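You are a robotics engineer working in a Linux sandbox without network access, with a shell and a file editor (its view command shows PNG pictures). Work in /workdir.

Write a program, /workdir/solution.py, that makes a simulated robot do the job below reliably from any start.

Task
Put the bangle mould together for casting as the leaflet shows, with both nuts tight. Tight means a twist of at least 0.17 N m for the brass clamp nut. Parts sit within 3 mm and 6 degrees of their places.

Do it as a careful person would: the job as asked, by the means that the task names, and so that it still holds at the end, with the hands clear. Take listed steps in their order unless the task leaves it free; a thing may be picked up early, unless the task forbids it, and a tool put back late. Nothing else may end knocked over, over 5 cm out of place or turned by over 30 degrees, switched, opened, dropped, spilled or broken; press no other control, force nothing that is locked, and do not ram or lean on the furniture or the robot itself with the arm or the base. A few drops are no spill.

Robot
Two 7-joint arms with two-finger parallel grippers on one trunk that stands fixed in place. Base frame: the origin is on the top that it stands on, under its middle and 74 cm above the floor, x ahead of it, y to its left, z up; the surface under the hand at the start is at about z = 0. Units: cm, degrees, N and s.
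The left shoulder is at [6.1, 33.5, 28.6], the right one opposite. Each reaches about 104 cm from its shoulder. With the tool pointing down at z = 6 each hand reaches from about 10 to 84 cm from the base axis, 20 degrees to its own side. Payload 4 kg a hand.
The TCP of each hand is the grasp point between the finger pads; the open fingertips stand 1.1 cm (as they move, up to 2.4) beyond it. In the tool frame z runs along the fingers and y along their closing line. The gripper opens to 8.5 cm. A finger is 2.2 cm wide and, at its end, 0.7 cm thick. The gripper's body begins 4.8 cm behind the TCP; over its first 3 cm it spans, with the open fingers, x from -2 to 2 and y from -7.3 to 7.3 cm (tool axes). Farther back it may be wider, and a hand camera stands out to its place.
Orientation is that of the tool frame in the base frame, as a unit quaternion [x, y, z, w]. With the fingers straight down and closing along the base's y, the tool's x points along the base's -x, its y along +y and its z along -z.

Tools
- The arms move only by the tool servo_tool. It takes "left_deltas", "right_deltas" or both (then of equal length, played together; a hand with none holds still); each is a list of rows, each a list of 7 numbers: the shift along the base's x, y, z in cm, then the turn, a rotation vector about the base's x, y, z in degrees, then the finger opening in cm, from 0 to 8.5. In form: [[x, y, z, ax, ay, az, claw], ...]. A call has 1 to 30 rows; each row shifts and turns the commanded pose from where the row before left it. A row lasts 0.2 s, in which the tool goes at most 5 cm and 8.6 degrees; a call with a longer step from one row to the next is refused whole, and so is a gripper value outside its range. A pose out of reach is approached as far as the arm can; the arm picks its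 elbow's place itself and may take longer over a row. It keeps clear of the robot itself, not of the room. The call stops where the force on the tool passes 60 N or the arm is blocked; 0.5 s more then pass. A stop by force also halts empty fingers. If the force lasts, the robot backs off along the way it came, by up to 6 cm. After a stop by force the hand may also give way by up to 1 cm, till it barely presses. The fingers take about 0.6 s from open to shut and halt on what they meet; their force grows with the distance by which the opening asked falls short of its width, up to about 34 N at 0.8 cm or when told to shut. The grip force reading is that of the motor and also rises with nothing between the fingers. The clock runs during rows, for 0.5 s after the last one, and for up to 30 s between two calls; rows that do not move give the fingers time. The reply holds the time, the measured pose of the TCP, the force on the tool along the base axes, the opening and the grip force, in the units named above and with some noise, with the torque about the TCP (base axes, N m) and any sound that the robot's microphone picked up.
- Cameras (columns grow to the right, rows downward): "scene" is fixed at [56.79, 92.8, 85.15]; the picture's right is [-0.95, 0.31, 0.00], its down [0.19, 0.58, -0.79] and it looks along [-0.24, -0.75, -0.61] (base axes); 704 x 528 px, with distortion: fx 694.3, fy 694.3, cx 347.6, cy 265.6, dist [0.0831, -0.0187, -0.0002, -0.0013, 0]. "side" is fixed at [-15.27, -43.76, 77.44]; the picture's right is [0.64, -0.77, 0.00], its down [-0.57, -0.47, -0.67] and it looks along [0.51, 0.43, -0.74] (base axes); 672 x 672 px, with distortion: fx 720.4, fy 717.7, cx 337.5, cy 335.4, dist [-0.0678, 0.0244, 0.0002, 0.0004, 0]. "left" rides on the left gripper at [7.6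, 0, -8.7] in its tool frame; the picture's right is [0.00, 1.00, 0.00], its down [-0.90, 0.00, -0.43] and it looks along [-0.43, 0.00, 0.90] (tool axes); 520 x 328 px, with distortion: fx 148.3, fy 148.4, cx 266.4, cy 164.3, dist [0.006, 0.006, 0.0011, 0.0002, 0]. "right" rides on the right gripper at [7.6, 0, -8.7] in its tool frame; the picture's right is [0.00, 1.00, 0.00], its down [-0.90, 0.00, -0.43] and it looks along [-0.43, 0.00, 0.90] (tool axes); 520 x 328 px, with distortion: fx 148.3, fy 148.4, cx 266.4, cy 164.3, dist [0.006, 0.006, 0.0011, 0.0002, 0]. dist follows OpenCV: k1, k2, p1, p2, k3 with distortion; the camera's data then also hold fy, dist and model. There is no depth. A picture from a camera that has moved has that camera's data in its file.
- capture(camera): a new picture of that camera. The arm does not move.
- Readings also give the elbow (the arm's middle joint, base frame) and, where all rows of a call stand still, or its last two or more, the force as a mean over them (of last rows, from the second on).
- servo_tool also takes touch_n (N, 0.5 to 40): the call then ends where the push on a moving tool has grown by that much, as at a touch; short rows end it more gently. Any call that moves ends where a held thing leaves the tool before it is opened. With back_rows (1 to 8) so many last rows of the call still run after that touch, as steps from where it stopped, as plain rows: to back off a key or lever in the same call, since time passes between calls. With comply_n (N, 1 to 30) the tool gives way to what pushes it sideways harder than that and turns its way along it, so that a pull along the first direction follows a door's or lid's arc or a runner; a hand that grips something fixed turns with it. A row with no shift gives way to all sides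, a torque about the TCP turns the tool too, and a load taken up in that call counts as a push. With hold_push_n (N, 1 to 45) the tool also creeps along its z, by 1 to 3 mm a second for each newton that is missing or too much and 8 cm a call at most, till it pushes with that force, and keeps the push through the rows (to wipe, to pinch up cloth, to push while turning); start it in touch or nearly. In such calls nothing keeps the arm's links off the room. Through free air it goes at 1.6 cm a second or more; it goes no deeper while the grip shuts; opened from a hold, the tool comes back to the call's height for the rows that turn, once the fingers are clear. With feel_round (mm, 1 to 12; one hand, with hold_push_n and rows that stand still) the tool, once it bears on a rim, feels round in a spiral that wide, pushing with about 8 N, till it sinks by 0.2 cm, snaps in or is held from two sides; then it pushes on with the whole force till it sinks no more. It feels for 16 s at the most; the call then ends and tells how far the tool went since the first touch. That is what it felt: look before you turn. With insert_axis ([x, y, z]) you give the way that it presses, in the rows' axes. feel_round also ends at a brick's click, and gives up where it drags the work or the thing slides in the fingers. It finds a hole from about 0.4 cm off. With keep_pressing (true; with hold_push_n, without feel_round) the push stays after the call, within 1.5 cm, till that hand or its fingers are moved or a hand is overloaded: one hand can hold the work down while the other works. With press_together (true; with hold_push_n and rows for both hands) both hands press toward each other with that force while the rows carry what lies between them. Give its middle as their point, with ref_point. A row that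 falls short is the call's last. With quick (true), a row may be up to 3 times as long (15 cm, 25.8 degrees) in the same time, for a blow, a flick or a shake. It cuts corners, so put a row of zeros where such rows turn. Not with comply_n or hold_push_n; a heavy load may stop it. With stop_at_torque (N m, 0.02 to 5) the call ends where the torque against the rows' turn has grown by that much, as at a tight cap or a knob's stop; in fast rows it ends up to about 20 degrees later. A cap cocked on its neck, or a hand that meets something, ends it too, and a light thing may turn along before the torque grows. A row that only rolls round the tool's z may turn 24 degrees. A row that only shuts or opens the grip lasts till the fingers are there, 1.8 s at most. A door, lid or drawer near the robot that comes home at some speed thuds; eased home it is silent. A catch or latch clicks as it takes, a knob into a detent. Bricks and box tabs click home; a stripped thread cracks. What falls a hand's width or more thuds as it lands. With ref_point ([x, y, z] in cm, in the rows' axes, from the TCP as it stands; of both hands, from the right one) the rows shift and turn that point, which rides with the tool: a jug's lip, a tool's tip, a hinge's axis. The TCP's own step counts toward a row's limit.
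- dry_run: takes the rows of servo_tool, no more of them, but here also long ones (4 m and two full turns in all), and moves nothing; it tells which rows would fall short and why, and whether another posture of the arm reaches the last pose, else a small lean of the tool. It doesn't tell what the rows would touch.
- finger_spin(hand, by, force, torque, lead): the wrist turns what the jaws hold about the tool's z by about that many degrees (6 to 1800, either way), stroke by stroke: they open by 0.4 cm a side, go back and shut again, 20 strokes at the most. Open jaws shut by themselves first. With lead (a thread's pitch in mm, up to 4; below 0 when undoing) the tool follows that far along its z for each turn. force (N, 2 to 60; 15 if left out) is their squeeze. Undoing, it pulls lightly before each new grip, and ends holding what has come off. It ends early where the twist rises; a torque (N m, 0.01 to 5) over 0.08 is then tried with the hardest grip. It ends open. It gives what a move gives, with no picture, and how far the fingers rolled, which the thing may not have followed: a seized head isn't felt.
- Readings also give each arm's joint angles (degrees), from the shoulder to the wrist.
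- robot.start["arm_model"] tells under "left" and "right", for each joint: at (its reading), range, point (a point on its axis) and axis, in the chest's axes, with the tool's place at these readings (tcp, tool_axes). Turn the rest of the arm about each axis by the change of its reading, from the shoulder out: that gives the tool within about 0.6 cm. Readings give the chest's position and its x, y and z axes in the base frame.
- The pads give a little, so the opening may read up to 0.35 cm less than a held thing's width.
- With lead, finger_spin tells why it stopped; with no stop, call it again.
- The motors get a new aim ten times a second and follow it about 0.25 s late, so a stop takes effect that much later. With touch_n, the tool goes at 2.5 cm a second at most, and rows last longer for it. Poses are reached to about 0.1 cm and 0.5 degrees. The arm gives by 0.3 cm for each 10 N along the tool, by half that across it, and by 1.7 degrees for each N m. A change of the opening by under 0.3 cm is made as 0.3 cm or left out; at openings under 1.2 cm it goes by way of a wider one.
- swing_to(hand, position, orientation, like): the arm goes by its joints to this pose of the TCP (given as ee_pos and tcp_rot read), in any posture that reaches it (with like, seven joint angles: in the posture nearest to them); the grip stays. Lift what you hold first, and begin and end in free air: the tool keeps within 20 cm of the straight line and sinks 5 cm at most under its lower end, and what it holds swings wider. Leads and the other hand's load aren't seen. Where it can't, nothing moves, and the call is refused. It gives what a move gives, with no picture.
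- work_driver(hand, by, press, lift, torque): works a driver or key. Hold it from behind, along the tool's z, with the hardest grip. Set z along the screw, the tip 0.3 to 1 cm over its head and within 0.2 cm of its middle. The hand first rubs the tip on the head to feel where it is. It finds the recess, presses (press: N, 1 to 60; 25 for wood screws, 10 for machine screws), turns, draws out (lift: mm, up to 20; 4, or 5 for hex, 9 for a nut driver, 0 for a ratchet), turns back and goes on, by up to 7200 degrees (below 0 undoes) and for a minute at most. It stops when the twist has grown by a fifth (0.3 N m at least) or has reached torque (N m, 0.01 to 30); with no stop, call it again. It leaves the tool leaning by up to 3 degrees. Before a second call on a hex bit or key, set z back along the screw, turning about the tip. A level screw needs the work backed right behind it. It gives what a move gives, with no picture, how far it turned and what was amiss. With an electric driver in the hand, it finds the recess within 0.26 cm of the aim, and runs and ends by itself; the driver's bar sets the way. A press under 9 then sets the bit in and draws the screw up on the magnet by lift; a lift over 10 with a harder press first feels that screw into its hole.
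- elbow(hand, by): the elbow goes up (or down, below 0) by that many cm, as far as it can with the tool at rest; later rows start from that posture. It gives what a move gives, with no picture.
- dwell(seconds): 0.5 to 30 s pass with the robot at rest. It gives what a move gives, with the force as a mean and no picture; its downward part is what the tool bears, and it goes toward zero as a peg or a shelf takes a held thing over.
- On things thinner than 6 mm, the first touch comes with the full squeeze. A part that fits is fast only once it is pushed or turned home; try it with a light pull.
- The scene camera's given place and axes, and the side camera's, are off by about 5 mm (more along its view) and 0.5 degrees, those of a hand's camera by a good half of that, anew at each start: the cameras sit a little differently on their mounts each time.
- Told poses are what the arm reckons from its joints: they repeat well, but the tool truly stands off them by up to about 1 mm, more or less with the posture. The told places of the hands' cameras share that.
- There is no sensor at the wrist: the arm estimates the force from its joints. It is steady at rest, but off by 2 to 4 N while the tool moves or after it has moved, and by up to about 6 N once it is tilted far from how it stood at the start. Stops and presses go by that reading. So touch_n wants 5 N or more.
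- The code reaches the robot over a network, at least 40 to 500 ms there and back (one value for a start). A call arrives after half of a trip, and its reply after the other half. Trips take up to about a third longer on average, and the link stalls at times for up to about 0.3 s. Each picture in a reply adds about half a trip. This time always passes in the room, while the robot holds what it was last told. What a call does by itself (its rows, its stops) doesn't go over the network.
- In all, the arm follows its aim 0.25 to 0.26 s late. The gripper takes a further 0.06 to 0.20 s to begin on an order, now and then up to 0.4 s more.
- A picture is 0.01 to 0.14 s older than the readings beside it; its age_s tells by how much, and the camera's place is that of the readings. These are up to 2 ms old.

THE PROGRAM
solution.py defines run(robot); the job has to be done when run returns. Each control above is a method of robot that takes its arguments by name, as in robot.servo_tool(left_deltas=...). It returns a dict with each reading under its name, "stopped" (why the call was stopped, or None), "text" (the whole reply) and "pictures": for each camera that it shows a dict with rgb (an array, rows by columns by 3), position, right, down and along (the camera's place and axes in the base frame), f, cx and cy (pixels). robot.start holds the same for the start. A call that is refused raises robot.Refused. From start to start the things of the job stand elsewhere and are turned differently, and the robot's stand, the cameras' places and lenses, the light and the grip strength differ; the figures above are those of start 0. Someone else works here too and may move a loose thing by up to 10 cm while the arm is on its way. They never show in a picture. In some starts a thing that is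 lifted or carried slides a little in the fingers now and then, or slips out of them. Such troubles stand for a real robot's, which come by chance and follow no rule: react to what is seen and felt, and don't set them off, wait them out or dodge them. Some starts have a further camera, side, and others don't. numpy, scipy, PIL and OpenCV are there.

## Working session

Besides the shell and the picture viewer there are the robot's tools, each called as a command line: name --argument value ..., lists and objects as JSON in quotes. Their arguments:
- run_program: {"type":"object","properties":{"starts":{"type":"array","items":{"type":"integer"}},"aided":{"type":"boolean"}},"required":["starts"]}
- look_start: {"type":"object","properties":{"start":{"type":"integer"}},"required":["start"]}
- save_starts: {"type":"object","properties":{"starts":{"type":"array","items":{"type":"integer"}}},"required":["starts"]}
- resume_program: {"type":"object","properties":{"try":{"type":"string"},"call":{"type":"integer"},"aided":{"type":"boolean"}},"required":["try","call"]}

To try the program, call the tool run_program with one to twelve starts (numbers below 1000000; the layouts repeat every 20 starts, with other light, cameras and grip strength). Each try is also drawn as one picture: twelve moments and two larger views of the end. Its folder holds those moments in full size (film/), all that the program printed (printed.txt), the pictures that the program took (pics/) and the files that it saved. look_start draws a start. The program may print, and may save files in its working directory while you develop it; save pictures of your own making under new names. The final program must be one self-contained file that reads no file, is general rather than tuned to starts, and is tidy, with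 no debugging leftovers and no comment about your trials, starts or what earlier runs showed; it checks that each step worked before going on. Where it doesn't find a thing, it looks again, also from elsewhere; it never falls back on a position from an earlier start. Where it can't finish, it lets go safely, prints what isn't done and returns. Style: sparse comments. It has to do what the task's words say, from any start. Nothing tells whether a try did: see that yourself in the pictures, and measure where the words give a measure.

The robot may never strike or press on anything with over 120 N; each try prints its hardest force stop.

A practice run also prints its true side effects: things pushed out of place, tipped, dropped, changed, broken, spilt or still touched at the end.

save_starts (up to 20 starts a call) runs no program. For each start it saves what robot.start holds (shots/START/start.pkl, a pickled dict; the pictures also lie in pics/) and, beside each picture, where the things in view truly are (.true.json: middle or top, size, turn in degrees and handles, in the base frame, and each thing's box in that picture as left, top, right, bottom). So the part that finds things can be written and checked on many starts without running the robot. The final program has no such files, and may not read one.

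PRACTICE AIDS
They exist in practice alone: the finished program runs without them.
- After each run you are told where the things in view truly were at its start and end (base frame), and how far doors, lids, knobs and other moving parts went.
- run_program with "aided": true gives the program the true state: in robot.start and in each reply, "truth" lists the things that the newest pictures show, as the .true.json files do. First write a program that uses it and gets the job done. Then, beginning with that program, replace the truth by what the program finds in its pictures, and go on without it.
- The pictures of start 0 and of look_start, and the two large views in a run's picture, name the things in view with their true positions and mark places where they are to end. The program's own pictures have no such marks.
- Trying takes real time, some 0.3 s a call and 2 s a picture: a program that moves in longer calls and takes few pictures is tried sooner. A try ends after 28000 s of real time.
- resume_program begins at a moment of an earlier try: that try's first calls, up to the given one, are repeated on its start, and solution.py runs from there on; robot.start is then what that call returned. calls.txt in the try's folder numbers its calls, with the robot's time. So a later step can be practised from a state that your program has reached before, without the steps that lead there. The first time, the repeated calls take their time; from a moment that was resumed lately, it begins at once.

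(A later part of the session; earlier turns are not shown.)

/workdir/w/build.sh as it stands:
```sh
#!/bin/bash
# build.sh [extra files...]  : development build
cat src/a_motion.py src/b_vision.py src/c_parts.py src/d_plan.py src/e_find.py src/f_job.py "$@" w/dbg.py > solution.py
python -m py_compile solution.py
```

```bash
cd /workdir && cat src/b_vision.py src/c_parts.py
```

```text
# ---------------------------------------------------------------- cameras

CAMERA_AT = np.array([7.62, 0.0, -8.65])
CAMERA_AXES = turn([0, -25.5, 0]) @ turn([0, 0, 90])


def box(xs, ys, zs):
    return np.array([(x, y, z) for x in xs for y in ys for z in zs], float)


class View:
    """A picture of a hand camera, with the tool's pose when it was taken."""

    def __init__(self, arm, picture):
        self.arm, self.tool_p, self.opening = arm, arm.p, arm.opening
        told = np.array([picture[k] for k in ('right', 'down', 'along')], float).T
        self.tool_R = Rot.from_matrix(told @ CAMERA_AXES.T).as_matrix()
        self.rgb = np.asarray(picture['rgb'], np.float32)
        self.focal = np.array([picture['f'], picture.get('fy', picture['f'])], float)
        self.centre = np.array([picture['cx'], picture['cy']], float)
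        self.dist = np.array(picture.get('dist', np.zeros(5)), float)
        self.clear = ~self.hand()
        logs = np.log(cv2.GaussianBlur(self.rgb, (0, 0), 0.7) + 4)
        tint = logs[..., ::2] - logs[..., 1:2]
        palm = self.paint([self.tool_p + box((-2, 2), (-3, 3), (-8, -5.5)) @ self.tool_R.T])
        self.red, self.blue = (tint - np.median(tint[palm], 0)).transpose(2, 0, 1)
        self.light = self.rgb.min(2) / np.percentile(self.rgb.min(2)[self.clear], 80)

    def camera(self, mount=None):
        mount = self.arm.mount if mount is None else mount
        return (self.tool_p + self.tool_R @ (CAMERA_AT + mount[:3]), self.tool_R @ turn(mount[3:]) @ CAMERA_AXES)

    def project(self, points, mount=None):
        eye, axes = self.camera(mount)
        local = (points - eye) @ axes
        flat = np.clip(local[..., :2] / np.maximum(local[..., 2:], 0.01), -4, 4)
        x, y, (k1, k2, p1, p2, k3) = flat[..., 0], flat[..., 1], self.dist
        r = x * x + y * y
        return self.centre + self.focal * np.stack([x * k + 2 * p1 * x * y + p2 * (r + 2 * x * x),
                                                    y * k + 2 * p2 * x * y + p1 * (r + 2 * y * y)], -1)

    def at_height(self, pixels, z):
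        flat = cv2.undistortPoints(((np.reshape(pixels, (-1, 1, 2)) - self.centre) / self.focal),
                                   np.eye(3), self.dist)[:, 0]
        eye, axes = self.camera()
        rays = np.c_[flat, np.ones(len(flat))] @ axes.T
        return eye + rays * ((z - eye[2]) / np.minimum(rays[:, 2], -0.01))[:, None]

    def paint(self, hulls, grow=0):
        mask = np.zeros(self.rgb.shape[:2], np.uint8)
        for hull in hulls:
            pixels = np.round(self.project(hull) * 8).astype(np.int32)
            cv2.fillConvexPoly(mask, cv2.convexHull(pixels), 1, shift=3)
        return cv2.dilate(mask, cv2.getStructuringElement(cv2.MORPH_ELLIPSE, (2 * grow + 1,) * 2)) > 0

    def without(self, parts):
        """This view, less what the parts cover."""
        view = copy.copy(self)
        view.clear = self.clear & ~self.paint([hull for part in parts for hull in part.hulls()], 2)
        return view

    def stencil(self, kind):
        """This view with white where the picture has that kind of part's colour, and black elsewhere."""
        view = copy.copy(self)
        view.mask = cv2.morphologyEx(kind.colour(self).astype(np.uint8), cv2.MORPH_OPEN, np.ones((3, 3))) > 0
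        view.rgb = view.mask[..., None] * np.float32([255, 200, 0])
        return view

    def hand(self):
        """Where the gripper covers the picture."""
        half, tip = self.opening / 2, tip_reach(self.opening)
        hulls = [box((-2, 2), (-4, 4), (-8, -4.9))]
        for s in (-1, 1):
            hulls += [np.r_[box((-1.1, 1.1), (s * half, s * (half + 0.7)), (tip,)),
                            box((-1.1, 1.1), (s * half, s * (half + 1.45)), (tip - 0.8, tip - 3.8))],
                      np.r_[box((-1.4, 1.4), (s * half, s * (half + 2.4)), (tip - 3.9,)),
                            box((-2, 2), (s * 0.5, s * 7.3), (-7.5,))]]
        hulls = [self.tool_p + hull @ self.tool_R.T for hull in hulls]
        return self.paint(hulls, 2 if self.arm.calibrated else 14)

    def sample(self, image, pixels):
        pixels = np.asarray(pixels, np.float32)
        grid = pixels.reshape(-1, 1, 2) if pixels.ndim == 2 else pixels
        values = cv2.remap(image.astype(np.float32), grid, None, cv2.INTER_LINEAR)
        return values.reshape(pixels.shape[:-1] + image.shape[2:])

    def edges(self, points, tangents, reach, channels):
        """The picture's edges next to the projected points: places, normals and which were found."""
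        pixels = self.project(points)
        along = unit(self.project(points + 0.01 * tangents) - pixels)
        normals = along[:, ::-1] * [1, -1]
        offsets = np.arange(-reach - 2, reach + 2.01, 0.25)
        lines = pixels[:, None] + normals[:, None] * offsets[:, None]
        profile = np.mean([self.sample(self.rgb, lines + k * along[:, None]) for k in (-0.7, 0, 0.7)], 0)
        slope = 4 * np.linalg.norm(gaussian_filter1d(profile @ channels.T, 2.5, axis=1, order=1), axis=2)
        open_ = self.sample(self.clear, lines) > 0.99
        peak = (slope >= np.roll(slope, 1, 1)) & (slope > np.roll(slope, -1, 1)) & (abs(offsets) <= reach) & open_
        row, best = np.arange(len(pixels)), (peak * slope * np.exp(-(offsets / reach) ** 2)).argmax(1)
        before, top, after = slope[row, best - 1], slope[row, best], slope[row, best + 1]
        shift = offsets[best] + 0.125 * (before - after) / np.minimum(before - 2 * top + after, -1e-6)
        seen = self.sample(self.clear, pixels) > 0.99
        return pixels + normals * shift[:, None], normals, seen & peak[row, best] & (top > 4), seen


# ---------------------------------------------------------------- shapes

def line(a, b, trim=0.25):
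    a, b = np.array(a, float), np.array(b, float)
    length = np.linalg.norm(b - a)
    steps = np.linspace(trim, length - trim, max(2, int(length / 0.35)))
    return a + unit(b - a) * steps[:, None], np.tile(unit(b - a), (len(steps), 1))


def arc(centre, radius, count, start=0, end=360):
    angles = np.radians(start + (end - start) * (np.arange(count) + 0.5) / count)
    c, s = np.cos(angles), np.sin(angles)
    return centre + radius * np.c_[c, s, 0 * c], np.c_[-s, c, 0 * c]


def joined(curves):
    return tuple(np.concatenate(part) for part in zip(*curves))


def rectangle(a, b, z):
    corners = [(a, -b, z), (a, b, z), (-a, b, z), (-a, -b, z)]
    return [line(corners[i - 1], corners[i], 0.4) for i in range(4)]


class Flat:
    """A part that is known by the edges of its top face."""

    def __init__(self, curves, channels=np.eye(3)):
        self.points, self.tangents = joined(curves)
        self.channels = np.array(channels, float)

    def outline(self, eye):
        return self.points, self.tangents


class Turned:
    """A part that is round about its z, from (radius, z) pairs; rings (radius, z, facing) are edges on flat faces."""

    def __init__(self, profile, rings=(), channels=np.eye(3)):
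        self.channels = np.array(channels, float)
        self.radii, self.levels = np.array(profile, float).T
        self.rings, self.height = rings, self.levels[-1]

    def covers(self, eye, points, before=False):
        """Whether the sight lines through the points meet the part."""
        rays = unit(points - eye)
        span = np.hypot(self.height, 2 * self.radii.max())
        depth = np.linspace(-span, -0.15 if before else span, 160)
        path = points[:, None] + rays[:, None] * depth[:, None]
        radius = np.interp(path[..., 2], self.levels, self.radii, left=-1, right=-1)
        return (np.hypot(path[..., 0], path[..., 1]) < radius).any(1)

    def outline(self, eye):
        curves = [arc([0, 0, z], r, int(14 + 14 * r)) for r, z in zip(self.radii, self.levels)]
        for r0, z0, r1, z1 in zip(self.radii, self.levels, self.radii[1:], self.levels[1:]):
            if z1 - z0 > 0.3:
                cosine = (r0 + (r1 - r0) * (eye[2] - z0) / (z1 - z0)) / max(np.hypot(*eye[:2]), 1e-6)
                for side in (-1, 1) if abs(cosine) < 0.98 else ():
                    out = heading(bearing(eye) + side * np.degrees(np.arccos(cosine)))
                    a, b = r0 * out + z0 * UP, r1 * out + z1 * UP
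                    steps = np.linspace(0.15, 0.85, int((z1 - z0) / 0.2) + 1)[:, None]
                    curves.append((a + (b - a) * steps, np.tile(unit(b - a), (len(steps), 1))))
        points, tangents = joined(curves)
        across = 0.05 * unit(np.cross(tangents, points - eye))
        keep = ~(self.covers(eye, points + across) & self.covers(eye, points - across))
        curves = [(points[keep], tangents[keep])]
        for r, z, facing in self.rings:
            if facing * unit(eye - z * UP)[2] > 0.45:
                points, tangents = arc([0, 0, z], r, int(14 + 14 * r))
                keep = ~self.covers(eye, points + 0.02 * facing * UP, before=True)
                curves.append((points[keep], tangents[keep]))
        return joined(curves)


class Body:
    """A shape at a pose, with the freedom (cm, degrees, along the given axes) that a fit leaves it."""

    def __init__(self, shape, p, R, freedom=(2, 2, 0, 0, 0, 20), axes=None):
        self.shape, self.p, self.R = shape, np.array(p, float), np.array(R, float)
        self.freedom, self.axes = np.array(freedom, float), np.eye(3) if axes is None else axes
        self.pivot, self.match, self.seen = np.zeros(3), 0.0, 0.0

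    @property
    def yaw(self):
        return bearing(self.R[:, 0])

    def at(self, point):
        return self.p + np.asarray(point, float) @ self.R.T

    def moved(self, change):
        R = turn(self.axes @ change[3:]) @ self.R
        return self.at(self.pivot) + self.axes @ change[:3] - R @ self.pivot, R


def fit(bodies, views, reaches=(6, 4, 3, 2, 2), calibrate=False):
    """Shift the bodies (and the camera's mount) till their edges lie on those of the pictures."""
    arm = views[0].arm
    spread = np.concatenate([b.freedom for b in bodies] + [np.array([1, 1, 1, 0.5, 0.5, 0.5]) * calibrate])
    free, state, mount = np.flatnonzero(spread), np.zeros(len(spread)), arm.mount

    def misses(state, k, view, points, targets, normals):
        p, R = bodies[k].moved(state[6 * k:6 * k + 6])
        seen_from = view.arm.mount if view.arm is not arm else mount + state[-6:]
        return ((view.project(p + points @ R.T, seen_from) - targets) * normals).sum(1)

    for reach in reaches:
        pairs, totals = [], np.zeros((len(bodies), 2))
        for k, body in enumerate(bodies):
            p, R = body.moved(state[6 * k:6 * k + 6])
            for view in views:
                points, tangents = body.shape.outline((view.camera()[0] - p) @ R)
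                targets, normals, found, seen = view.edges(p + points @ R.T, tangents @ R.T, reach, body.shape.channels)
                totals[k] += seen.sum(), len(seen)
                if found.any():
                    pairs.append((k, view, points[found], targets[found], normals[found]))
        slopes = []
        for pair in pairs:
            base, slope = misses(state, *pair), np.zeros((len(pair[2]), len(state)))
            for i in free[(free // 6 == pair[0]) | (free >= len(state) - 6)]:
                slope[:, i] = (misses(state + 1e-3 * np.eye(len(state))[i], *pair) - base) / 1e-3
            slopes.append(slope[:, free])
        for _ in range(4 if pairs else 0):
            miss, slope = np.concatenate([misses(state, *pair) for pair in pairs]), np.concatenate(slopes)
            weight = 2 / (1 + (miss / max(0.35, reach / 5)) ** 2)
            state[free] -= np.linalg.solve(slope.T @ (slope * weight[:, None]) + np.diag(spread[free] ** -2.0),
                                           slope.T @ (weight * miss) + state[free] / spread[free] ** 2)
        arm.mount = mount + state[-6:]
    hits = np.zeros(len(bodies))
    for pair in pairs:
        hits[pair[0]] += np.exp(-0.5 * (misses(state, *pair) / 0.6) ** 2).sum()
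    for k, body in enumerate(bodies):
        body.p, body.R = body.moved(state[6 * k:6 * k + 6])
        body.match, body.seen = hits[k] / max(totals[k, 0], 8), totals[k, 0] / totals[k, 1]


# ---------------------------------------------------------------- the parts, each with its origin at its foot

STUD, STUD_TOP, BASE_TOP, PLATE_TOP = 4.9, 5.0, 1.2, 4.0
VENT_PORT, CONE_PORT = np.array([0, -3.43, 0.8]), np.array([0, 3.45, 0.8])


def drum(radius, low, high, x=0.0):
    levels = np.linspace(low, high, int((high - low) / 0.8) + 2)
    return np.concatenate([arc([x, 0, z], radius, int(6 + 6 * radius))[0] for z in levels])


def slab(corners, low, high):
    edge = joined([line([*a, 0], [*b, 0], 0) for a, b in zip(corners, corners[1:] + corners[:1])])[0][::2]
    edge = np.r_[edge, np.c_[corners, np.zeros(len(corners))]]
    return np.r_[edge + low * UP, edge + high * UP]


def block(x0, x1, y0, y1, low, high):
    return slab([(x0, y0), (x1, y0), (x1, y1), (x0, y1)], low, high)


class Grasp:
    """Where the fingers take a part: the point on its top, the width, the depth, and the closing line's turn from x."""

    def __init__(self, at, width, depth, turned=0.0, slack=1.2):
        self.at, self.width, self.depth, self.turned = np.array(at, float), width, depth, turned
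        self.pinch, self.opening = self.at - depth / 2 * UP, width + slack


class Kind:
    """A kind of part: its colour, its edges, its bulk as convex pieces, and its grasps, the best first."""

    def __init__(self, name, colour, shape, bulk, *grasps):
        self.name, self.colour, self.shape, self.bulk, self.grasps = name, colour, shape, bulk, grasps
        self.points = np.concatenate(bulk)
        self.middle, self.big = self.points.mean(0), np.ptp(self.points[:, 1]) > 5
        self.round = isinstance(shape, Turned)

    def makeshifts(self):
        """Skewed grasps for shifting a round part that lies on its side; the jaws turn it square as they shut."""
        best = self.grasps[0]
        return tuple(Grasp(best.at, best.width, best.depth, by, 1.2 + abs(by) / 14) for by in (-20, 20, -35, 35, -50, 50))


SHELL_SIDE = [(0, 3.77), (0, 4.7), (4.4, 4.7), (5.8, 3.3), (5.8, 0)]

BASE = Kind('base', lambda v: (v.blue > -0.06) & (abs(v.red) < 0.15),
            Flat(rectangle(7, 5.2, 1.05), channels=[[1, 0, -1]]),
            [block(-7, 7, -5.2, 5.2, 0, BASE_TOP)] + [drum(0.25, BASE_TOP, STUD_TOP, s * STUD) for s in (-1, 1)])
CORE = Kind('core', lambda v: (v.light > 1) & (v.blue > -0.12) & (abs(v.red) < 0.1),
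            Turned([(3.12, 0), (3.12, 2), (0.76, 2.001), (0.76, 5.15), (0.65, 5.3)], [(3.12, 2, 1)]),
            [np.r_[drum(3.15, 0, 2), drum(2, 2, 2)], drum(0.78, 2, 5.3)], Grasp((0, 0, 5.3), 1.55, 2.4))
SHELL = Kind('half shell', lambda v: (v.red > 0.1) & (v.blue > -0.03),
             Flat([line((a[0], s * a[1], 2), (b[0], s * b[1], 2)) for s in (-1, 1)
                   for a, b in zip(SHELL_SIDE, SHELL_SIDE[1:])]
                  + [arc([0, 0, 2], 3.77, 30, -86, 86), arc([STUD, 0, 2], 0.3, 10)]),
             [slab([(x, s * y) for x, y in piece], 0, 2) for s in (-1, 1)
              for piece in ([(0, 3.77), (0, 4.7), (4.4, 4.7), (2.3, 3)], [(2.3, 3), (4.4, 4.7), (5.8, 3.3), (5.8, 0), (3.77, 0)])],
             Grasp((4.7, 0, 2), 2.2, 1.15), *(Grasp((3.55, 3.55 * s, 2), 2.83, 1.15, 45 * s) for s in (-1, 1)))
PLATE = Kind('plate', lambda v: (v.red < -0.15) & (v.blue > 0.17),
             Flat(rectangle(5.8, 4.7, 0.8) + [arc([x, y, 0.8], r, 10) for x, y, r in (
                 (0, 0, 0.8), (STUD, 0, 0.3), (-STUD, 0, 0.3), (0, CONE_PORT[1], 0.36), (0, VENT_PORT[1], 0.22))]),
             [block(-5.8, 5.8, -4.7, 4.7, 0, 0.8)] + [block(x - 0.3, x + 0.3, -2.3, 2.3, 0.8, 2.2) for x in (-2.2, 2.2)],
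             Grasp((0, 0, 2.2), 5.0, 1.1))
NUT = Kind('nut', lambda v: ((v.blue < np.clip(-0.2 - 2.2 * v.red, -0.6, -0.25)) & (v.red > -0.1)
                             & (v.red < 0.15 - 0.27 * v.blue)),
           Turned([(0.77, 0), (0.77, 1.42), (1.16, 1.44), (1.18, 2.5), (1.08, 2.6)],
                  [(0.3, 2.6, 1), (0.35, 0, -1), (0.77, 0, -1), (1.16, 1.44, -1)]),
           [drum(0.77, 0, 1.4), drum(1.18, 1.4, 2.6)], Grasp((0, 0, 2.6), 2.36, 1.0))
VENT = Kind('vent tube', lambda v: (v.red < -0.25) & (v.blue < -0.05),
            Turned([(0.2, 0), (0.24, 0.05), (0.24, 0.72), (0.6, 0.721), (0.6, 4)]),
            [drum(0.24, 0, 0.72), drum(0.6, 0.72, 4)], Grasp((0, 0, 4), 1.2, 1.7))
CONE = Kind('pouring cone', lambda v: (v.blue < -0.2) & (v.red > 0.42) & (v.red > 0.2 - 0.27 * v.blue),
            Turned([(0.36, 0), (0.41, 0.07), (0.41, 0.74), (0.76, 0.741), (0.76, 2), (1.51, 3.25), (1.51, 4.2)],
                   [(1.3, 4.2, 1)]),
            [drum(0.41, 0, 0.74), drum(0.76, 0.74, 2), np.r_[drum(0.76, 2, 2), drum(1.51, 3.25, 4.2)]],
            Grasp((0, 0, 4.2), 3.02, 1.4))


class Part(Body):
    def __init__(self, kind, p, R):
        super().__init__(kind.shape, p, R)
        self.kind, self.fitted, self.shifted, self.tight = kind, kind is BASE, False, False

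    @property
    def level(self):
        return self.R[2, 2] > 0.9999

    @property
    def upright(self):
        return self.R[2, 2] > 0.9

    @property
    def middle(self):
        return self.at(self.kind.middle)

    @property
    def heights(self):
        return self.at(self.kind.points)[:, 2]

    def hulls(self):
        return [self.at(piece) for piece in self.kind.bulk]

    def handle(self, grasp):
        """The point at which the part is taken, and how far below it the fingertips go."""
        if self.upright or not self.kind.round:
            return self.at(grasp.at), grasp.depth
        point = self.at(grasp.pinch)
        return point, min(1.1, point[2] - self.heights.min() - 0.15)

    def grips(self, grasp, yaws, lean):
        """Tool poses that take the part between the ends of the pads."""
        point, depth = self.handle(grasp)
        R, side = frame(yaws, 0 * yaws + lean), 1.0 if lean > 0 else -1.0
        inward = side * frame(yaws, 0 * yaws)[:, :, 0] * max(0.0, 1.1 - 1.5 * np.sin(np.radians(abs(lean))))
        corner = point - depth * UP + inward
        return np.c_[corner - R @ [1.1 * side, 0, tip_reach(grasp.width)], yaws, 0 * yaws + lean]


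class Load:
    """A part as the jaws hold and square it: its pose in the tool's axes."""

    def __init__(self, part, grasp, tool_p, tool_R):
        self.part, self.kind, self.grasp = part, part.kind, grasp
        self.sure, self.seen, self.home, self.missed = part.level or not part.kind.big, None, None, False
        self.upright, self.origin = part.upright or self.kind.big, np.r_[part.middle[:2], part.heights.min()]
        R = tool_R.T @ part.R @ turn([0, 0, grasp.turned])
        axis, across = unit(R[:, 2] * [1, 0, 1]), np.array([0, 1.0 if R[1, 0] > 0 else -1.0, 0])
        self.R = np.c_[across, np.cross(axis, across), axis] @ turn([0, 0, -grasp.turned])
        self.p = (part.at(grasp.pinch) - tool_p) @ tool_R * [1, 0, 1] - self.R @ grasp.pinch

    @property
    def points(self):
        return self.p + self.kind.points @ self.R.T

    @property
    def lean(self):
        """The tool's lean at which the part stands upright."""
        return np.degrees(np.arctan2(-self.R[0, 2], -self.R[2, 2]))

    @property
    def quarters(self):
        """By how many quarter turns from upright the part is to be put down; a nut is stood up if it can be."""
        if self.upright or (self.kind is NUT and abs(self.lean) < 60):
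            return 0
        return 1 if abs(self.lean) < 152 else 2

    def follow(self, tool_p, tool_R):
        self.part.p, self.part.R = tool_p + tool_R @ self.p, tool_R @ self.R

    def yaw_for(self, part_yaw):
        return wrap(part_yaw + bearing(self.R[1]) - 90)

    def over(self, place, yaws):
        """Tool poses that stand the part at the place."""
        yaws = np.atleast_1d(yaws)
        leans = np.full(len(yaws), self.lean)
        return np.c_[place - frame(yaws, leans) @ self.p, yaws, leans]

    def laid(self, spot, yaws):
        """Tool poses that put the part down at the spot."""
        leans = np.full(len(yaws), self.lean - 90 * self.quarters * np.sign(self.lean))
        points = self.points @ frame(yaws, leans).transpose(0, 2, 1)
        return np.c_[spot[:2] - points.mean(1)[:, :2], spot[2] - points[..., 2].min(1), yaws, leans]


def hand_boxes(opening):
    """Lower and upper corners of boxes round one half of the hand, in its own axes; the pads come first."""
    half, tip = opening / 2, tip_reach(opening)
    return np.array([[(-1.1, half, tip - 0.8), (1.1, half + 1, tip)],
                     [(-1.1, half, tip - 3.8), (1.1, half + 1.45, tip - 0.8)],
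                     [(-1.9, half, -4.8), (1.9, half + 2.6, tip - 3.8)],
                     [(-2, -1, -8.5), (2, 7.3, -3.5)],
                     [(6.8, -1, -12), (10.2, 2, -8.5)],
                     [(-5.8, -1, -19), (8.2, 5, -8.5)]])
```

```bash
cd /workdir && cat src/d_plan.py src/e_find.py
```

```text
# ---------------------------------------------------------------- getting about

EVERY_WAY = np.arange(0, 360, 15.0)


class Bench:
    """The two arms and the parts between them."""

    def __init__(self, robot):
        self.robot = robot
        self.arms = [Arm(robot, 'left'), Arm(robot, 'right')]
        self.parts, self.blocked, self.vacated = [], [], []
        self.leaflet, self.sides = np.array([[38.0, -60, 0], [38.0, 60, 0]]), [46.0, 46.0]

    def other(self, arm):
        return self.arms[1 - self.arms.index(arm)]

    def rest(self, arm):
        pose = np.array([[28, 34 * arm.sign, 25, 180, 0]], float)
        return pose[0], arm.postures(pose)[0]

    def links(self, arm, joints):
        p, R, points, _ = arm.chain(joints)
        shoulder, elbow, wrist = points[:, 1:2], points[:, 3:4], points[:, 5:6]
        steps = np.linspace(0, 1, 5)[:, None]
        return np.concatenate([(shoulder + elbow) / 2, elbow + (wrist - elbow) * steps,
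                               wrist + (p[:, None] - wrist) * steps[1:3] * 0.8], 1)

    def obstacles(self, skip):
        """Balls (x, y, z, radius) that stand for the parts, the arms' columns and the two ends of the leaflet."""
        end = np.array([(x, 0, z) for z in range(0, 27, 2) for x in np.arange(z / 2, 19, 3)])
        groups = [(part.at(part.kind.points), 0.0) for part in self.parts if part is not skip]
        groups += [(arm.shoulder + np.arange(0, 26, 2)[:, None] * UP, 5.2) for arm in self.arms]
        groups += [(corner + end, 1.2) for corner in self.leaflet]
        return np.concatenate([np.c_[points, np.full(len(points), radius)] for points, radius in groups])

    def clearance(self, arm, joints, opening, skip=None, load=None):
        """The least gap that rows of joint angles leave to the parts and the room."""
        p, R = arm.chain(joints)[:2]
        boxes = hand_boxes(opening)
        corners = np.concatenate([box(b[:, 0], (b[1, 1], -b[1, 1]), b[:, 2]) for b in boxes])
        if load is not None:
            boxes = np.r_[boxes, [[load.min(0), [load[:, 0].max(), abs(load[:, 1]).max(), load[:, 2].max()]]]]
        hand = p[:, None] + corners @ R.transpose(0, 2, 1)
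        body = np.concatenate([hand, self.links(arm, joints)], 1)
        thick = np.r_[np.zeros(len(corners)), np.full(body.shape[1] - len(corners), 5.0)]
        x, y, z = body.transpose(2, 0, 1)
        idle = self.other(arm)
        pose, parked = self.rest(idle)
        beside = np.r_[self.links(idle, parked[None])[0], [pose[:3] + 4 * UP, pose[:3] + 10 * UP]]
        foot_x, foot_y, _ = self.leaflet.T
        short, past = np.interp(y, foot_y, foot_x) - x, np.maximum(foot_y[0] - y, y - foot_y[1])
        limits = [np.maximum(0.9 * (short + z / 2), past) - 1, short + 17, self.sides[0] - y, self.sides[1] + y,
                  np.hypot(x, y) - 10, np.linalg.norm(body[:, :, None] - beside, axis=3).min(2) - 10]
        gaps = [np.min(limits, 0) - thick, (z - thick - 1.7)[:, 16:]]
        obstacles = self.obstacles(skip)
        local = (obstacles[:, :3] - p[:, None]) @ R
        local[..., 1] = abs(local[..., 1])
        for low, high in boxes:
            apart = np.linalg.norm(local - np.clip(local, low, high), axis=2) - obstacles[:, 3]
            gaps.append(np.where(apart > 0.1, apart, -5))
        return np.min([gap.min(1) for gap in gaps], 0)

    def choose(self, arm, poses, opening, skip, extra=0.0, load=None):
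        """The cost, pose and joint angles of the best of the poses."""
        for pose, radius in self.blocked:
            alike = (abs((frame(*poses[:, 3:].T) * frame(*pose[3:])).sum(1))[:, 1:] > [0.9, 0.97]).all(1)
            extra = extra + 6.0 * alike * (np.linalg.norm(poses[:, :2] - pose[:2], axis=1) < radius)
        joints = arm.postures(poses)
        cost = strain(joints) + np.repeat(np.broadcast_to(extra, len(poses)), 6)
        able = np.flatnonzero(np.isfinite(cost))
        if len(able):
            gap = self.clearance(arm, joints[able], opening, skip, load)
            cost[able] += np.where(gap < 0.1, np.inf, 3 * np.maximum(0, 1.5 - gap))
        best = cost.argmin()
        return cost[best], poses[best // 6], joints[best]

    def handiest(self, poses, opening, extra, skip=None):
        """The hand, pose and joint angles that serve best for one of the poses."""
        cost, pose, joints, arm = min(((*self.choose(arm, poses, opening, skip, extra), arm) for arm in self.arms),
                                      key=lambda option: option[0])
        if not np.isfinite(cost):
            raise Trouble(f'no hand gets to the {skip.kind.name if skip else "mould"}')
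        return arm, pose, joints

    def lowest(self, arm, p, R):
        """The least height of the fingertips and the load at rows of tool poses."""
        points = np.r_[box((-1.1, 1.1), (0,), (2.5,)), arm.load.points if arm.load else np.zeros((0, 3))]
        return (p[:, 2] + points @ R[:, 2].T).min()

    def leg(self, arm, start, end):
        """The clearance and the raised ends (poses, joint angles) of the best swing between two stances."""
        held, load = (arm.load.part, arm.load.points) if arm.load else (None, None)
        best = (-np.inf,)
        for height in (9, 10, 11, 12, 14, 16, 19, 22, 26, 30, 35):
            ends = np.array([raised(pose, max(0, height - pose[2])) for pose, _ in (start, end)])
            angles = arm.reach(ends, np.array([start[1], end[1]]))
            if abs(angles).max() < 175:
                path = np.linspace(*angles, 25)
                p, R = arm.chain(path)[:2]
                way = unit(p[-1] - p[0])
                stray = np.linalg.norm(p - p[0] - np.outer((p - p[0]) @ way, way), axis=1).max()
                gap = min(1.5, self.clearance(arm, path, arm.opening, held, load).min(), self.lowest(arm, p, R) - 5,
                          19 - stray, p[:, 2].min() - ends[:, 2].min() + 5)
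                best = max(best, (gap - height / 50, ends, angles[1]), key=lambda option: option[0])
                if gap == 1.5:
                    break
        return best

    def routes(self, arm, end):
        """Series of swings to a stance, the clearest first: direct, or by way of a stance in the open."""
        start = arm.aim, arm.joints
        routes = [[self.leg(arm, start, end)]]
        if routes[0][0][0] > 0:
            yield routes.pop()
        poses = np.array([[28, y * arm.sign, 22, yaw, 0] for y in (5, 22) for yaw in range(0, 360, 60)], float)
        for between in zip(poses, arm.postures(poses)[::6]):
            if np.isfinite(strain(between[1][None])):
                routes.append([self.leg(arm, start, between), self.leg(arm, between, end)])
        rated = [(min(leg[0] for leg in route) - 0.3 * len(route), route) for route in routes]
        yield from (route for gap, route in sorted(rated, key=lambda option: -option[0])[:4] if gap > -4)

    def travel(self, arm, pose, joints):
        """Go up, swing over as low as is safe, and come down at the pose."""
        if not np.array_equal(pose, self.rest(arm)[0]):
            self.park(self.other(arm))
        for route in self.routes(arm, (pose, joints)):
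            note('   route', *[f'{leg[0]:.1f} z{leg[1][1, 2]:.0f}' for leg in route])
            try:
                for _, ends, angles in route:
                    if abs(ends[0, 2] - arm.p[2]) > 0.2:
                        arm.go(ends[0])
                    arm.swing(ends[1], angles)
            except Refusal:
                if ends is route[0][1]:
                    continue
                break
            if ends[1, 2] > pose[2] + 0.2:
                arm.go(pose)
            return
        self.blocked.append((pose, 12))
        raise Refusal(f'the {arm.side} arm has no clear way')

    def park(self, arm):
        pose, joints = self.rest(arm)
        if np.linalg.norm(arm.p - pose[:3]) > 2 or abs(arm.joints - joints).max() > 30:
            self.travel(arm, pose, joints)

    def plan(self, part, seat):
        """The cost, hand, grasp, pose and joint angles that serve best for carrying the part to the seat."""
        kind, best = part.kind, (np.inf,)
        lying = kind.round and abs(part.R[2, 2]) < 0.9
        ideal = 0 if part.upright or not kind.round or (lying and not seat and kind is not NUT) else -40
        leans = sorted(np.arange(-55, 56, 5.0), key=lambda lean: abs(lean + 0.1 - ideal))
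        grasps = kind.grasps + (kind.makeshifts() if lying and not seat else ())
        for grasp, lean in itertools.product(grasps, leans):
            slant = abs(lean - ideal) / 15 if ideal else abs(lean) / 8 + 2 * bool(lean)
            slant += 8 * bool(grasp.turned) + abs(grasp.turned) / 10
            if slant > best[0] or (abs(lean) > 40 and part.upright):
                continue
            across = grasp.turned + (bearing(part.R[:, 2]) if lying else part.yaw + 90)
            groups = [EVERY_WAY] if kind.round and not lying else across + np.array([[0.0], [180.0]])
            swept = box((-1.1, 1.1), (grasp.opening / 2,), (0, 2.4)) if lying and grasp.turned else None
            for arm, yaws in itertools.product(self.arms, groups):
                cost, grip, joints = self.choose(arm, part.grips(grasp, yaws, lean), grasp.opening, part,
                                                 slant + max(0.0, -arm.sign * part.p[1]) / 4, swept)
                if cost < best[0]:
                    cost += self.landing(arm, Load(part, grasp, grip[:3], frame(*grip[3:])), seat)[0]
                if cost < best[0]:
                    best = (cost, arm, grasp, grip, joints)
        return best

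    def spots(self, load):
        """Places that are known to be flat and roomy enough for the load."""
        return self.vacated[-2 * load.kind.big:] or [load.origin]

    def landing(self, arm, load, seat, yaws=EVERY_WAY, spot=None):
        """The cost, pose and joint angles for bringing the load to a seat or, with none, to a free spot."""
        opening = load.grasp.width + 0.6
        if seat:
            poses = load.over(seat.p + seat.short * UP, yaws if load.kind.round else load.yaw_for(seat.yaw))
            return self.choose(arm, poses, opening, load.part, np.inf if abs(load.lean) > 65 else 0.0)
        poses = np.concatenate([load.laid(spot, yaws) for spot in (self.spots(load) if spot is None else [spot])])
        extra = np.maximum(0, -arm.sign * poses[:, 1]) / 4 + (0, 8 * (load.kind is NUT), 15)[load.quarters]
        return self.choose(arm, poses, opening, load.part, extra, load.points)


# ---------------------------------------------------------------- finding parts

SURE, LIKELY, POSSIBLE = 0.65, 0.4, 0.27
LEAFLET_WIDTH = 42


def distinct(guesses, count, apart):
    """The best of the (score, place, ...) guesses that are not near a better one."""
    kept = []
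    for guess in sorted(guesses, key=lambda guess: -guess[0]):
        if len(kept) < count and all(np.linalg.norm((guess[1] - other[1])[:2]) > apart for other in kept):
            kept.append(guess)
    return kept


def around(point, radius):
    return point[:2] + np.array([[-radius], [radius]])


def edge_field(views, grid, channels):
    """The directions of the edges that the pictures show at the grid's points, as doubled angles."""
    field, count = 0, 0
    for view in views:
        pixels = view.project(grid)
        seen = cv2.erode(view.sample(view.clear, pixels), np.ones((7, 7))) > 0.99
        dy, dx = np.gradient(cv2.GaussianBlur(view.sample(view.rgb, pixels), (0, 0), 1.1) @ channels.T, axis=(0, 1))
        edge = ((dx + 1j * dy) ** 2).sum(-1)
        field, count = field + seen * edge / (abs(edge) + 12), count + seen
    field = field / np.maximum(count, 1)
    return np.stack([field.real, field.imag], -1).astype(np.float32)


def level_guesses(kind, views, area, heights, count):
    """Level poses at which the part's top face has edges all round."""
    points, tangents = kind.shape.outline(1000 * UP + 0.1)
    guesses, cell = [], 0.25 if kind.big else 0.12
    rim = int(np.hypot(*(points - kind.middle)[:, :2].T).max() / cell) + 4
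    xs, ys = (np.arange(low - rim * cell, high + rim * cell, cell) for low, high in area.T)
    for z in heights:
        grid = np.stack(np.meshgrid(xs, ys, z + np.percentile(points[:, 2], 75)), -1)[:, :, 0]
        field = edge_field(views, grid, kind.shape.channels)
        for yaw in [0] if kind.round else range(0, 360 if kind is SHELL else 180, 4):
            R = turn([0, 0, yaw])
            column, row, _ = np.round((points - kind.middle) @ R.T / cell).astype(int).T + rim
            doubled = 2 * np.radians(bearing((tangents @ R.T).T))
            kernel = np.zeros((2 * rim + 1, 2 * rim + 1, 2), np.float32)
            np.add.at(kernel, (row, column), -np.c_[np.cos(doubled), np.sin(doubled)] / len(points))
            score = cv2.matchTemplate(field, kernel, cv2.TM_CCORR)
            for i, j in np.argwhere((score > 0.15) & (score == cv2.dilate(score, np.ones((15, 15))))):
                guesses.append((score[i, j], np.array([xs[j + rim], ys[i + rim], z + kind.middle[2]]), R))
    return [Part(kind, middle - R @ kind.middle, R) for _, middle, R in distinct(guesses, count, 6 * cell)]


def overlap(part, stencils):
    """How well the part's outline covers its colour, in the pictures that glare has spoilt least."""
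    shares = []
    for view in stencils:
        shape = view.paint(part.hulls())
        if (shape & view.clear).sum() > 0.5 * shape.sum() > 0:
            near = (cv2.dilate(shape.astype(np.uint8), np.ones((13, 13))) > 0) & view.clear
            shares.append((shape & view.mask & near).sum() / ((shape | view.mask) & near).sum())
    return np.mean(np.sort(shares)[len(shares) // 3:]) if shares else 0.0


def colour_spots(kind, stencils, area, count):
    """Places at which the pictures agree on the part's colour."""
    masks, spots = [(view.mask & view.clear).astype(np.uint8) for view in stencils], []
    for view, mask in zip(stencils, masks):
        _, _, stats, centres = cv2.connectedComponentsWithStats(mask)
        for centre in centres[1:][np.argsort(-stats[1:, 4])[:10]]:
            spots.append(view.at_height(np.tile(centre, (28, 1)), np.linspace(0.6, 7.4, 28)))
    spots, blur = np.reshape(spots, (-1, 3)), 3 * kind.grasps[0].width ** 0.5
    spots = spots[((spots[:, :2] > area[0]) & (spots[:, :2] < area[1])).all(1)]
    for _ in range(count if len(spots) else 0):
        votes, seen = 0, 1.0
        for view, mask in zip(stencils, masks):
            pixels = view.project(spots)
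            votes += np.sqrt(view.sample(cv2.GaussianBlur(np.float32(mask), (0, 0), blur), pixels))
            seen += view.sample(view.clear, pixels)
        spot = spots[(votes / seen).argmax()]
        if (votes / seen).max() < 0.15:
            return
        yield spot
        for view, mask in zip(stencils, masks):
            mask[view.paint([spot + kind.points - kind.middle], 4)] = 0


def turned_guesses(kind, stencils, spot):
    """The attitudes in which the part covers its colour best at the spot; a round one either end first."""
    tilts = [(0, 0), (180, 0)] + [(tilt, way) for tilt in ((35, 85) if kind.round else (20, 45))
                                  for way in range(0, 360, 24 if kind.round else 60)]
    turns = [turn(tilt * heading(way)) @ turn([0, 0, yaw]) for tilt, way in tilts
             for yaw in ([0] if kind.round else range(0, 360, 24))]
    parts = sorted((Part(kind, spot - R @ kind.middle, R) for R in turns), key=lambda part: -overlap(part, stencils))
    guesses, rests, half = [], np.array([0, 35, 90 if kind is VENT else 76, 180]), kind.grasps[0].at / 2
    for part in parts[:5]:
        part.pivot, part.freedom = kind.middle, np.array([1, 1, 1, 20, 20, 20])
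        fit([part], stencils, (10, 8, 6, 4, 3))
        if not kind.round:
            guesses.append(part)
        for axis in (part.R[:, 2], -part.R[:, 2]) if kind.round else ():
            tilt = rests[abs(rests - np.degrees(np.arccos(axis[2]))).argmin()]
            R = turn(tilt * heading(bearing(axis) + 90))
            if all(other.R[:, 2] @ R[:, 2] < 0.98 for other in guesses):
                guesses.append(Part(kind, part.at(half) - R @ half, R))
    return guesses


def polish(guess, views, stencils):
    """The guess fitted to the pictures, and rated. It stays level unless a tilt fits clearly better."""
    kind, fits = guess.kind, [guess]
    for tilt in [0] if kind is BASE else [0, 15]:
        part = Part(kind, fits[-1].p, fits[-1].R)
        part.pivot, part.freedom = kind.middle, np.array([1, 1, 0.7 * (kind is not BASE), tilt, tilt, 10])
        fit([part], views, (6, 4, 3, 2, 2) if kind.big else (4, 3, 2, 2))
        sunk = max(0.0, -0.3 - part.heights.min())
        part.cover = overlap(part, stencils)
        doubt = (0.16 if part.R[2, 2] > 0.7 and not kind.big else 0.06) * bool(tilt or 0.7 < part.R[2, 2] < 0.9)
        doubt += 0.15 * (kind is VENT and part.R[2, 2] < -0.9)
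        part.rating = part.match + (0.2 if kind.big else 0.5) * (part.cover - 0.8) - doubt - sunk / 2
        part.rating -= max(0.0, 0.4 - part.cover) * kind.big
        part.rating *= part.seen > 0.15
        fits.append(part)
    return max(fits[1:], key=lambda part: part.rating)


def face_ports(plate, views):
    """Turn the plate's frame round if the larger, darker port lies on the wrong side."""
    def shade(port):
        hole = np.concatenate([arc(port, radius, 12)[0] for radius in (0.15, 0.27, 0.36)])
        pixels = [view.project(plate.at(np.r_[hole, arc(port, 0.75, 12)[0]])) for view in views]
        blues = np.array([view.sample(view.rgb[..., 2], at) for view, at in zip(views, pixels)])
        seen = np.array([view.sample(view.clear, at).min() > 0.99 for view, at in zip(views, pixels)])
        return blues[:, :len(hole)].mean(1) / np.maximum(np.median(blues[:, len(hole):], 1), 1), seen

    (large, seen), (small, also_seen) = shade(CONE_PORT), shade(VENT_PORT)
    note('   ports', large, small, seen & also_seen)
    if (large - small)[seen & also_seen].sum() > 0:
        plate.R = plate.R @ turn([0, 0, 180])


def face_spigot(vent, views, hints):
    """Turn a lying tube end for end if its spigot shows at the other end; where it is hidden, the hints decide."""
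    def shown(part):
        spigot, body = part.hulls()
        pixels = [VENT.colour(view) & view.paint([spigot]) & ~view.paint([body], 1) & view.clear for view in views]
        return np.sum(pixels) + sum(2 * hint.R[:, 2] @ part.R[:, 2] for hint in hints)

    other = Part(VENT, vent.at(4.72 * UP), vent.R @ turn([180, 0, 0]))
    note('   spigot', shown(vent), shown(other))
    if abs(vent.R[2, 2]) < 0.5 and shown(other) > shown(vent) + 3:
        vent.p, vent.R = other.p, other.R


def locate(kind, views, area, heights, count=1, hints=(), least=LIKELY):
    """Up to so many parts of a kind within the area (two corners), the surest first."""
    stencils = [view.stencil(kind) for view in views]
    found = [polish(hint, views, stencils) for hint in hints]

    def best(above):
        rated = [(part.rating, part.middle, part) for part in found if part.rating > above]
        return [part for _, _, part in distinct(rated, count, 2.0)]

    if kind.big:
        found += [polish(guess, views, stencils) for guess in level_guesses(kind, views, area, heights, count + 2)]
    for spot in colour_spots(kind, stencils, area, count + 1) if kind is not BASE else ():
        if sum(part.upright for part in best(SURE)) == count:
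            break
        levels = np.arange(0, max(1.0, spot[2] - kind.middle[2] + 1), 0.5)
        guesses = level_guesses(kind, views, around(spot, 2), levels, 2)
        if kind.round:
            guesses += [Part(kind, np.r_[spot[:2], 0.3 + kind.shape.height * over], turn([180 * over, 0, 0])) for over in (0, 1)]
        here = [polish(guess, views, stencils) for guess in guesses]
        if not any(part.rating > SURE for part in here):
            here += [polish(guess, views, stencils) for guess in turned_guesses(kind, stencils, spot)]
        found += here
    for part in found[:len(hints)]:
        part.rating = max(part.rating + 0.08, part.match - 0.12)
    note('   locate', kind.name, *[f'{g.at(kind.middle)} t{np.degrees(np.arccos(np.clip(g.R[2, 2], -1, 1))):.0f} y{g.yaw if g.upright else bearing(g.R[:, 2]):.1f} r{g.rating:.2f} m{g.match:.2f} c{g.cover:.2f};' for g in sorted(found, key=lambda g: -g.rating)[:count + 1]])
    parts = best(least)
    if parts and kind is PLATE:
        face_ports(parts[0], views)
    if parts and kind is VENT:
        face_spigot(parts[0], views, hints)
    return parts


def find_leaflet(views):
    """The two ends of the leaflet's foot, a long step from wood to paper; None if it does not show."""
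    ys, xs = np.meshgrid(np.arange(-55, 55, 0.25), np.arange(32, 60, 0.25))
    best, ends = 0.7, None
    for slope in np.arange(-0.16, 0.17, 0.01):
        grid, steps, seen = np.stack([xs + slope * ys, ys, 0 * ys], -1), 0, 0
        for view in views:
            pixels = view.project(grid)
            clear = cv2.erode(view.sample(view.clear, pixels), np.ones((7, 7))) > 0.99
            step = gaussian_filter1d(view.sample(view.blue, pixels), 1.5, axis=0, order=1)
            steps, seen = steps + clear * np.tanh(np.maximum(100 * step, 0) - 0.5), seen + clear
        score = cv2.blur(steps / np.maximum(seen, 1), (4 * LEAFLET_WIDTH, 1))
        if score.max() > best:
            middle, half = grid.reshape(-1, 3)[score.argmax()], np.array([slope, 1, 0]) * LEAFLET_WIDTH / 2
            best, ends = score.max(), np.array([middle - half, middle + half])
    return ends


def table_edge(views, sign):
    """How far to one side the table's top is seen to run on without a long edge."""
    ys = np.arange(42, 66, 0.25)
    grid = np.stack(np.meshgrid(np.arange(3, 48, 0.5), sign * ys, 0), -1)[:, :, 0]
    steps, seen = 0, 0
    for view in views:
        pixels = view.project(grid)
        clear = cv2.erode(view.sample(view.clear, pixels), np.ones((9, 1))) > 0.99
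        step = gaussian_filter1d(np.log(view.sample(view.rgb, pixels) + 4), 3, axis=0, order=1)
        steps, seen = steps + clear * np.linalg.norm(step, axis=2), seen + clear
    plain = (steps < 0.02 * seen).mean(1) > 0.2
    return ys[np.r_[plain[:-1], False].argmin()] - 0.5
```

```bash
cd /workdir && head -c 600 w/res.py; echo; w/build.sh w/res.py && echo built; cat w/s.sh; cat w/n.sh; ls runs | tail -5
```

```text
import pickle, base64
_S = pickle.loads(base64.b64decode(b'gASV9CAAAAAAAAB9lCiMBXN0YXJ0lH2UKIwHc3RvcHBlZJROjAR0ZXh0lFi8AgAAdDogMC4wCmxlZnRfZWVfcG9zOiBbNDUuMDUsIDkuMDksIDMxLjM0XQpsZWZ0X3RjcF9yb3Q6IFswLjAsIDEuMCwgMC4wLCAwLjBdCmxlZnRfY29udGFjdF9mb3JjZTogWzAuMCwgMC4wLCAwLjBdCmxlZnRfd3Jpc3RfdG9ycXVlOiBbLTAuMDEsIDAuMCwgMC4wXQpsZWZ0X2dyaXBwZXJfd2lkdGg6IDguNTMKbGVmdF9ncmlwX2ZvcmNlOiAwLjIKbGVmdF9qb2ludCBhbmdsZXM6IFsxOC4zLCAyMi4xLCAtMTkuNiwgNzkuMSwgNy40LCA4MC4xLCAxNDIuMV0KbGVmdF9lbGJvdzogWzIxLjAsIDI4LjU5LCA2Ny41OV0KcmlnaHRfZWVfcG9zOiBbNDIuMCwgLTE4LjY4LCAzMS44N10KcmlnaHRfdGNwX3JvdDogWzAuMCwgMS4wLCAwLjA
built
#!/bin/bash
# compact story of a run
w/n.sh $1 "TROUBLE\|PICK\|lowered\|pressed\|CHANGED\|SPIN\|calib\|nut \[\|gauge\|REVIEW\|SQUARE\|DRAG" 400 | python3 -c "
import sys,re
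out=[];last=None
for l in sys.stdin:
    w=l.split();n,t=w[0],w[1];r=' '.join(w[2:])
    if w[2]=='PICK':
        m=re.search(r'PICK (.*) (left|right) \[(.*?)\]',r);g=m[3].split();s=f'\n{n} {t} {m[1]} {m[2][0]} {float(g[0]):.0f},{float(g[1]):.0f} y{float(g[3]):.0f} l{float(g[4]):.0f}'+' RELAY'*('RELAY' in r)+(' TURNED'+r.split('CORNER')[1] if 'CORNER' in r else '')
    elif w[2]=='lowered': s=f'{float(w[4]):.1f}' if w[3]!='0' else f'L:{float(w[4]):.1f}'
    elif w[2]=='gauge': s='G:'+w[3]
    elif w[2]=='SQUARE': s=n+' SQ'+r[r.rindex('['):]
    elif w[2]=='DRAG': s=f'\n{n} {t} '+r
    elif w[2]=='REVIEW': s=f'\n{n} {t} REVIEW'
    elif w[2]=='pressed': s=f'P:{float(w[4]):.2f}'
    elif w[2]=='TROUBLE': s=n+' !'+r[8:70]
    elif 'CHANGED' in r: s=n+' CH'+r[7:r.index('CHANGED')]
    elif w[2]=='SPIN': s=f'\n{n} {t} SPIN {w[3]}'
    elif w[2]=='calib': s='cal '+w[3][0]+' %.2f'%float(w[-1])
    elif w[2]=='nut': s='N%.2f/'%float(w[-2])+w[-1]
    else: continue
    if s!=last or w[2]=='lowered': out.append(s)
    last=s
print(' '.join(out))"
#!/bin/bash
# notes only
awk '/^  #/{n=$1; if ($2!="capture") t=$2; next}{print n, t, $0}' runs/$1*/debug.txt | sed 's/  */ /g' | grep -a "${2:-.}" | cut -c1-${3:-190}
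038_start98
039_start3
039_start4
040_start4
041_start86
```

resume_program --try "038_start86" --call 276

```text
start 86: the program ran to its end; ended at 1392 s after 261 calls; force stops 0; side effects: none; picture: runs/042_start86/film.png
truly, at the start (base frame, cm): mould base plate middle [32.6, 5.5, 2.5], turned 5.0 degrees; mould core middle [28.0, 28.5, 3.2], turned -89.0 degrees; pink half shell middle [38.1, 33.8, 1.5], turned -89.0 degrees; pink half shell middle [38.3, 23.5, 1.5], turned 91.0 degrees; blue mould plate middle [38.3, -12.6, 1.6], turned -107.0 degrees; orange pouring cone middle [29.0, -8.8, 3.1], turned -88.0 degrees; green vent tube middle [29.6, -29.5, 2.0], turned -103.0 degrees; brass clamp nut middle [41.4, -24.4, 1.8], turned 24.0 degrees; brass clamp nut middle [34.0, -23.2, 1.8], turned 148.0 degrees; leaflet middle [61.8, 10.4, 13.3], turned -88.0 degrees; black felt tray middle [36.7, -15.0, 0.9], turned -88.0 degrees; grey felt tray middle [34.2, 28.6, 0.6], turned -89.0 degrees
truly, at the end (base frame, cm): mould base plate middle [32.6, 5.4, 2.5], turned 5.0 degrees; mould core middle [32.6, 5.3, 3.9], turned -120.0 degrees; pink half shell middle [29.8, 5.1, 2.2], turned -175.0 degrees; pink half shell middle [35.6, 5.6, 2.2], turned 5.0 degrees; blue mould plate middle [32.7, 5.4, 4.3], turned 4.0 degrees; orange pouring cone middle [32.5, 8.8, 5.3], turned -45.0 degrees; green vent tube middle [33.0, 2.0, 5.2], turned -57.0 degrees; brass clamp nut middle [27.8, 4.9, 5.3], turned -55.0 degrees; brass clamp nut middle [37.5, 5.8, 5.3], turned 141.0 degrees; grey felt tray middle [34.2, 28.6, 0.6], turned -89.0 degrees; black felt tray middle [36.7, -15.0, 0.9], turned -88.0 degrees; leaflet middle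 [61.8, 10.4, 13.3], turned -88.0 degrees
The mould is put together and both nuts are tight.
```

```bash
cd /workdir && ls runs | tail -3 && w/s.sh 042_start86
```

```text
040_start4
041_start86
042_start86
#18 !no hand can take the nut where it is 
#18 553.9 nut r 36,-2 y90 l40 RELAY #33 CH [0.15 0. 0.17] -0.0 0.68  #40 !the nut lies awkwardly 
#40 629.0 nut r 34,-23 y165 l0 G:0.16 L:-0.0 
#77 692.7 nut r 37,-11 y120 l-45 RELAY #99 !the nut lies awkwardly 
#99 753.7 nut r 38,-13 y180 l0 G:-0.03 L:-0.0 
#135 805.5 SPIN right N4.62/0.67 N4.00/0.67 
#159 1043.9 SPIN right N4.54/0.63 N3.96/0.60 
#183 1272.0 vent tube r 30,-29 y195 l5 G:-0.02 L:-0.0 
#218 1325.1 pouring cone r 29,-9 y195 l0 G:-0.06 L:-0.0 
#253 1376.1 REVIEW
```

View /workdir/runs/042_start86/film.png

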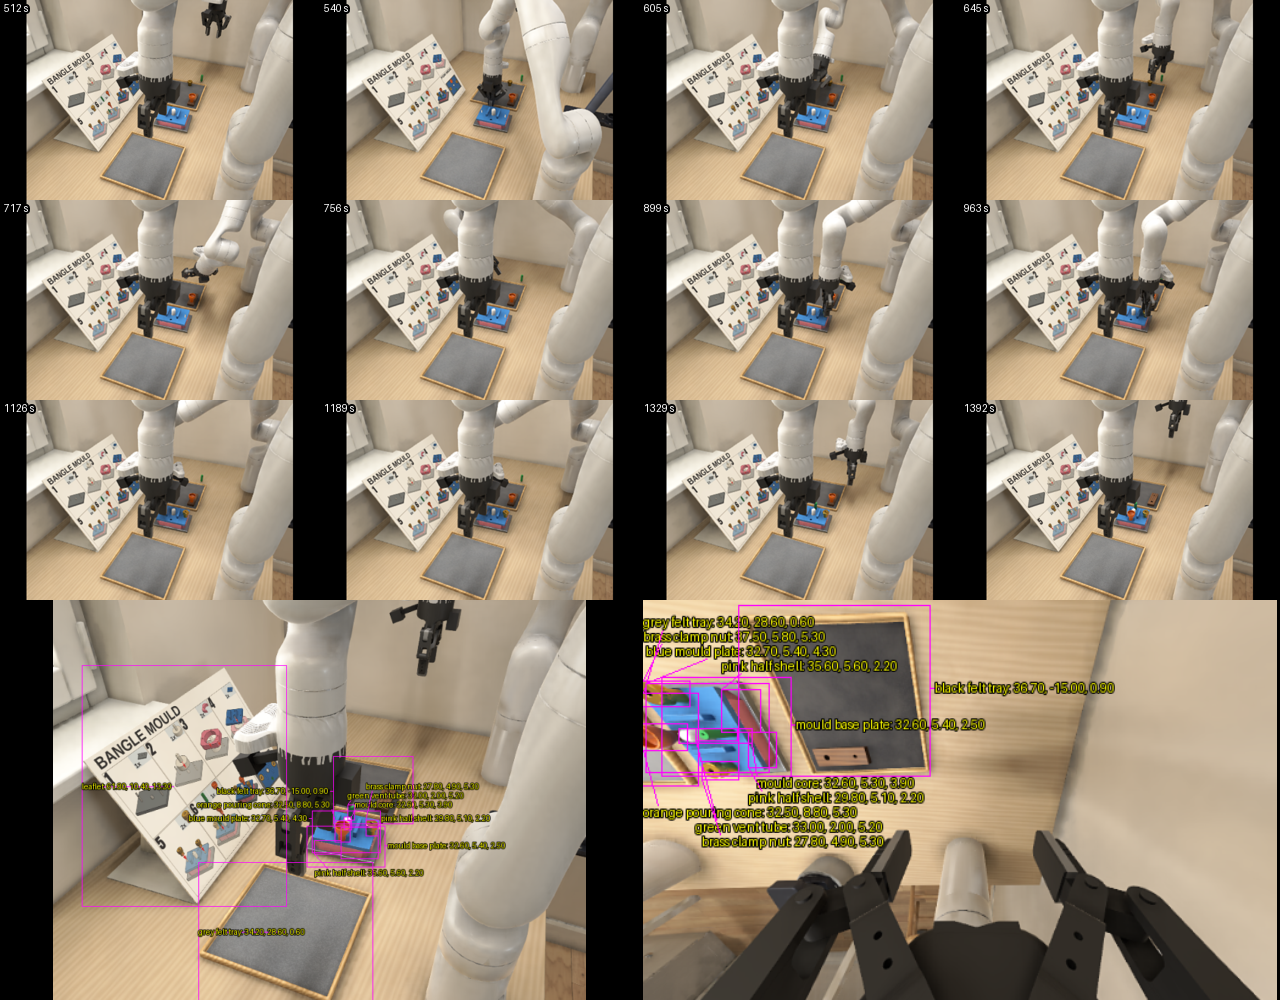

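```bash
cd /workdir && w/build.sh && rm -rf w/src_043 && cp -r src w/src_043 && echo built && df -h /workdir | tail -1
```

```text
built
/dev/vda        252G  4.4G   77G   6% /
```

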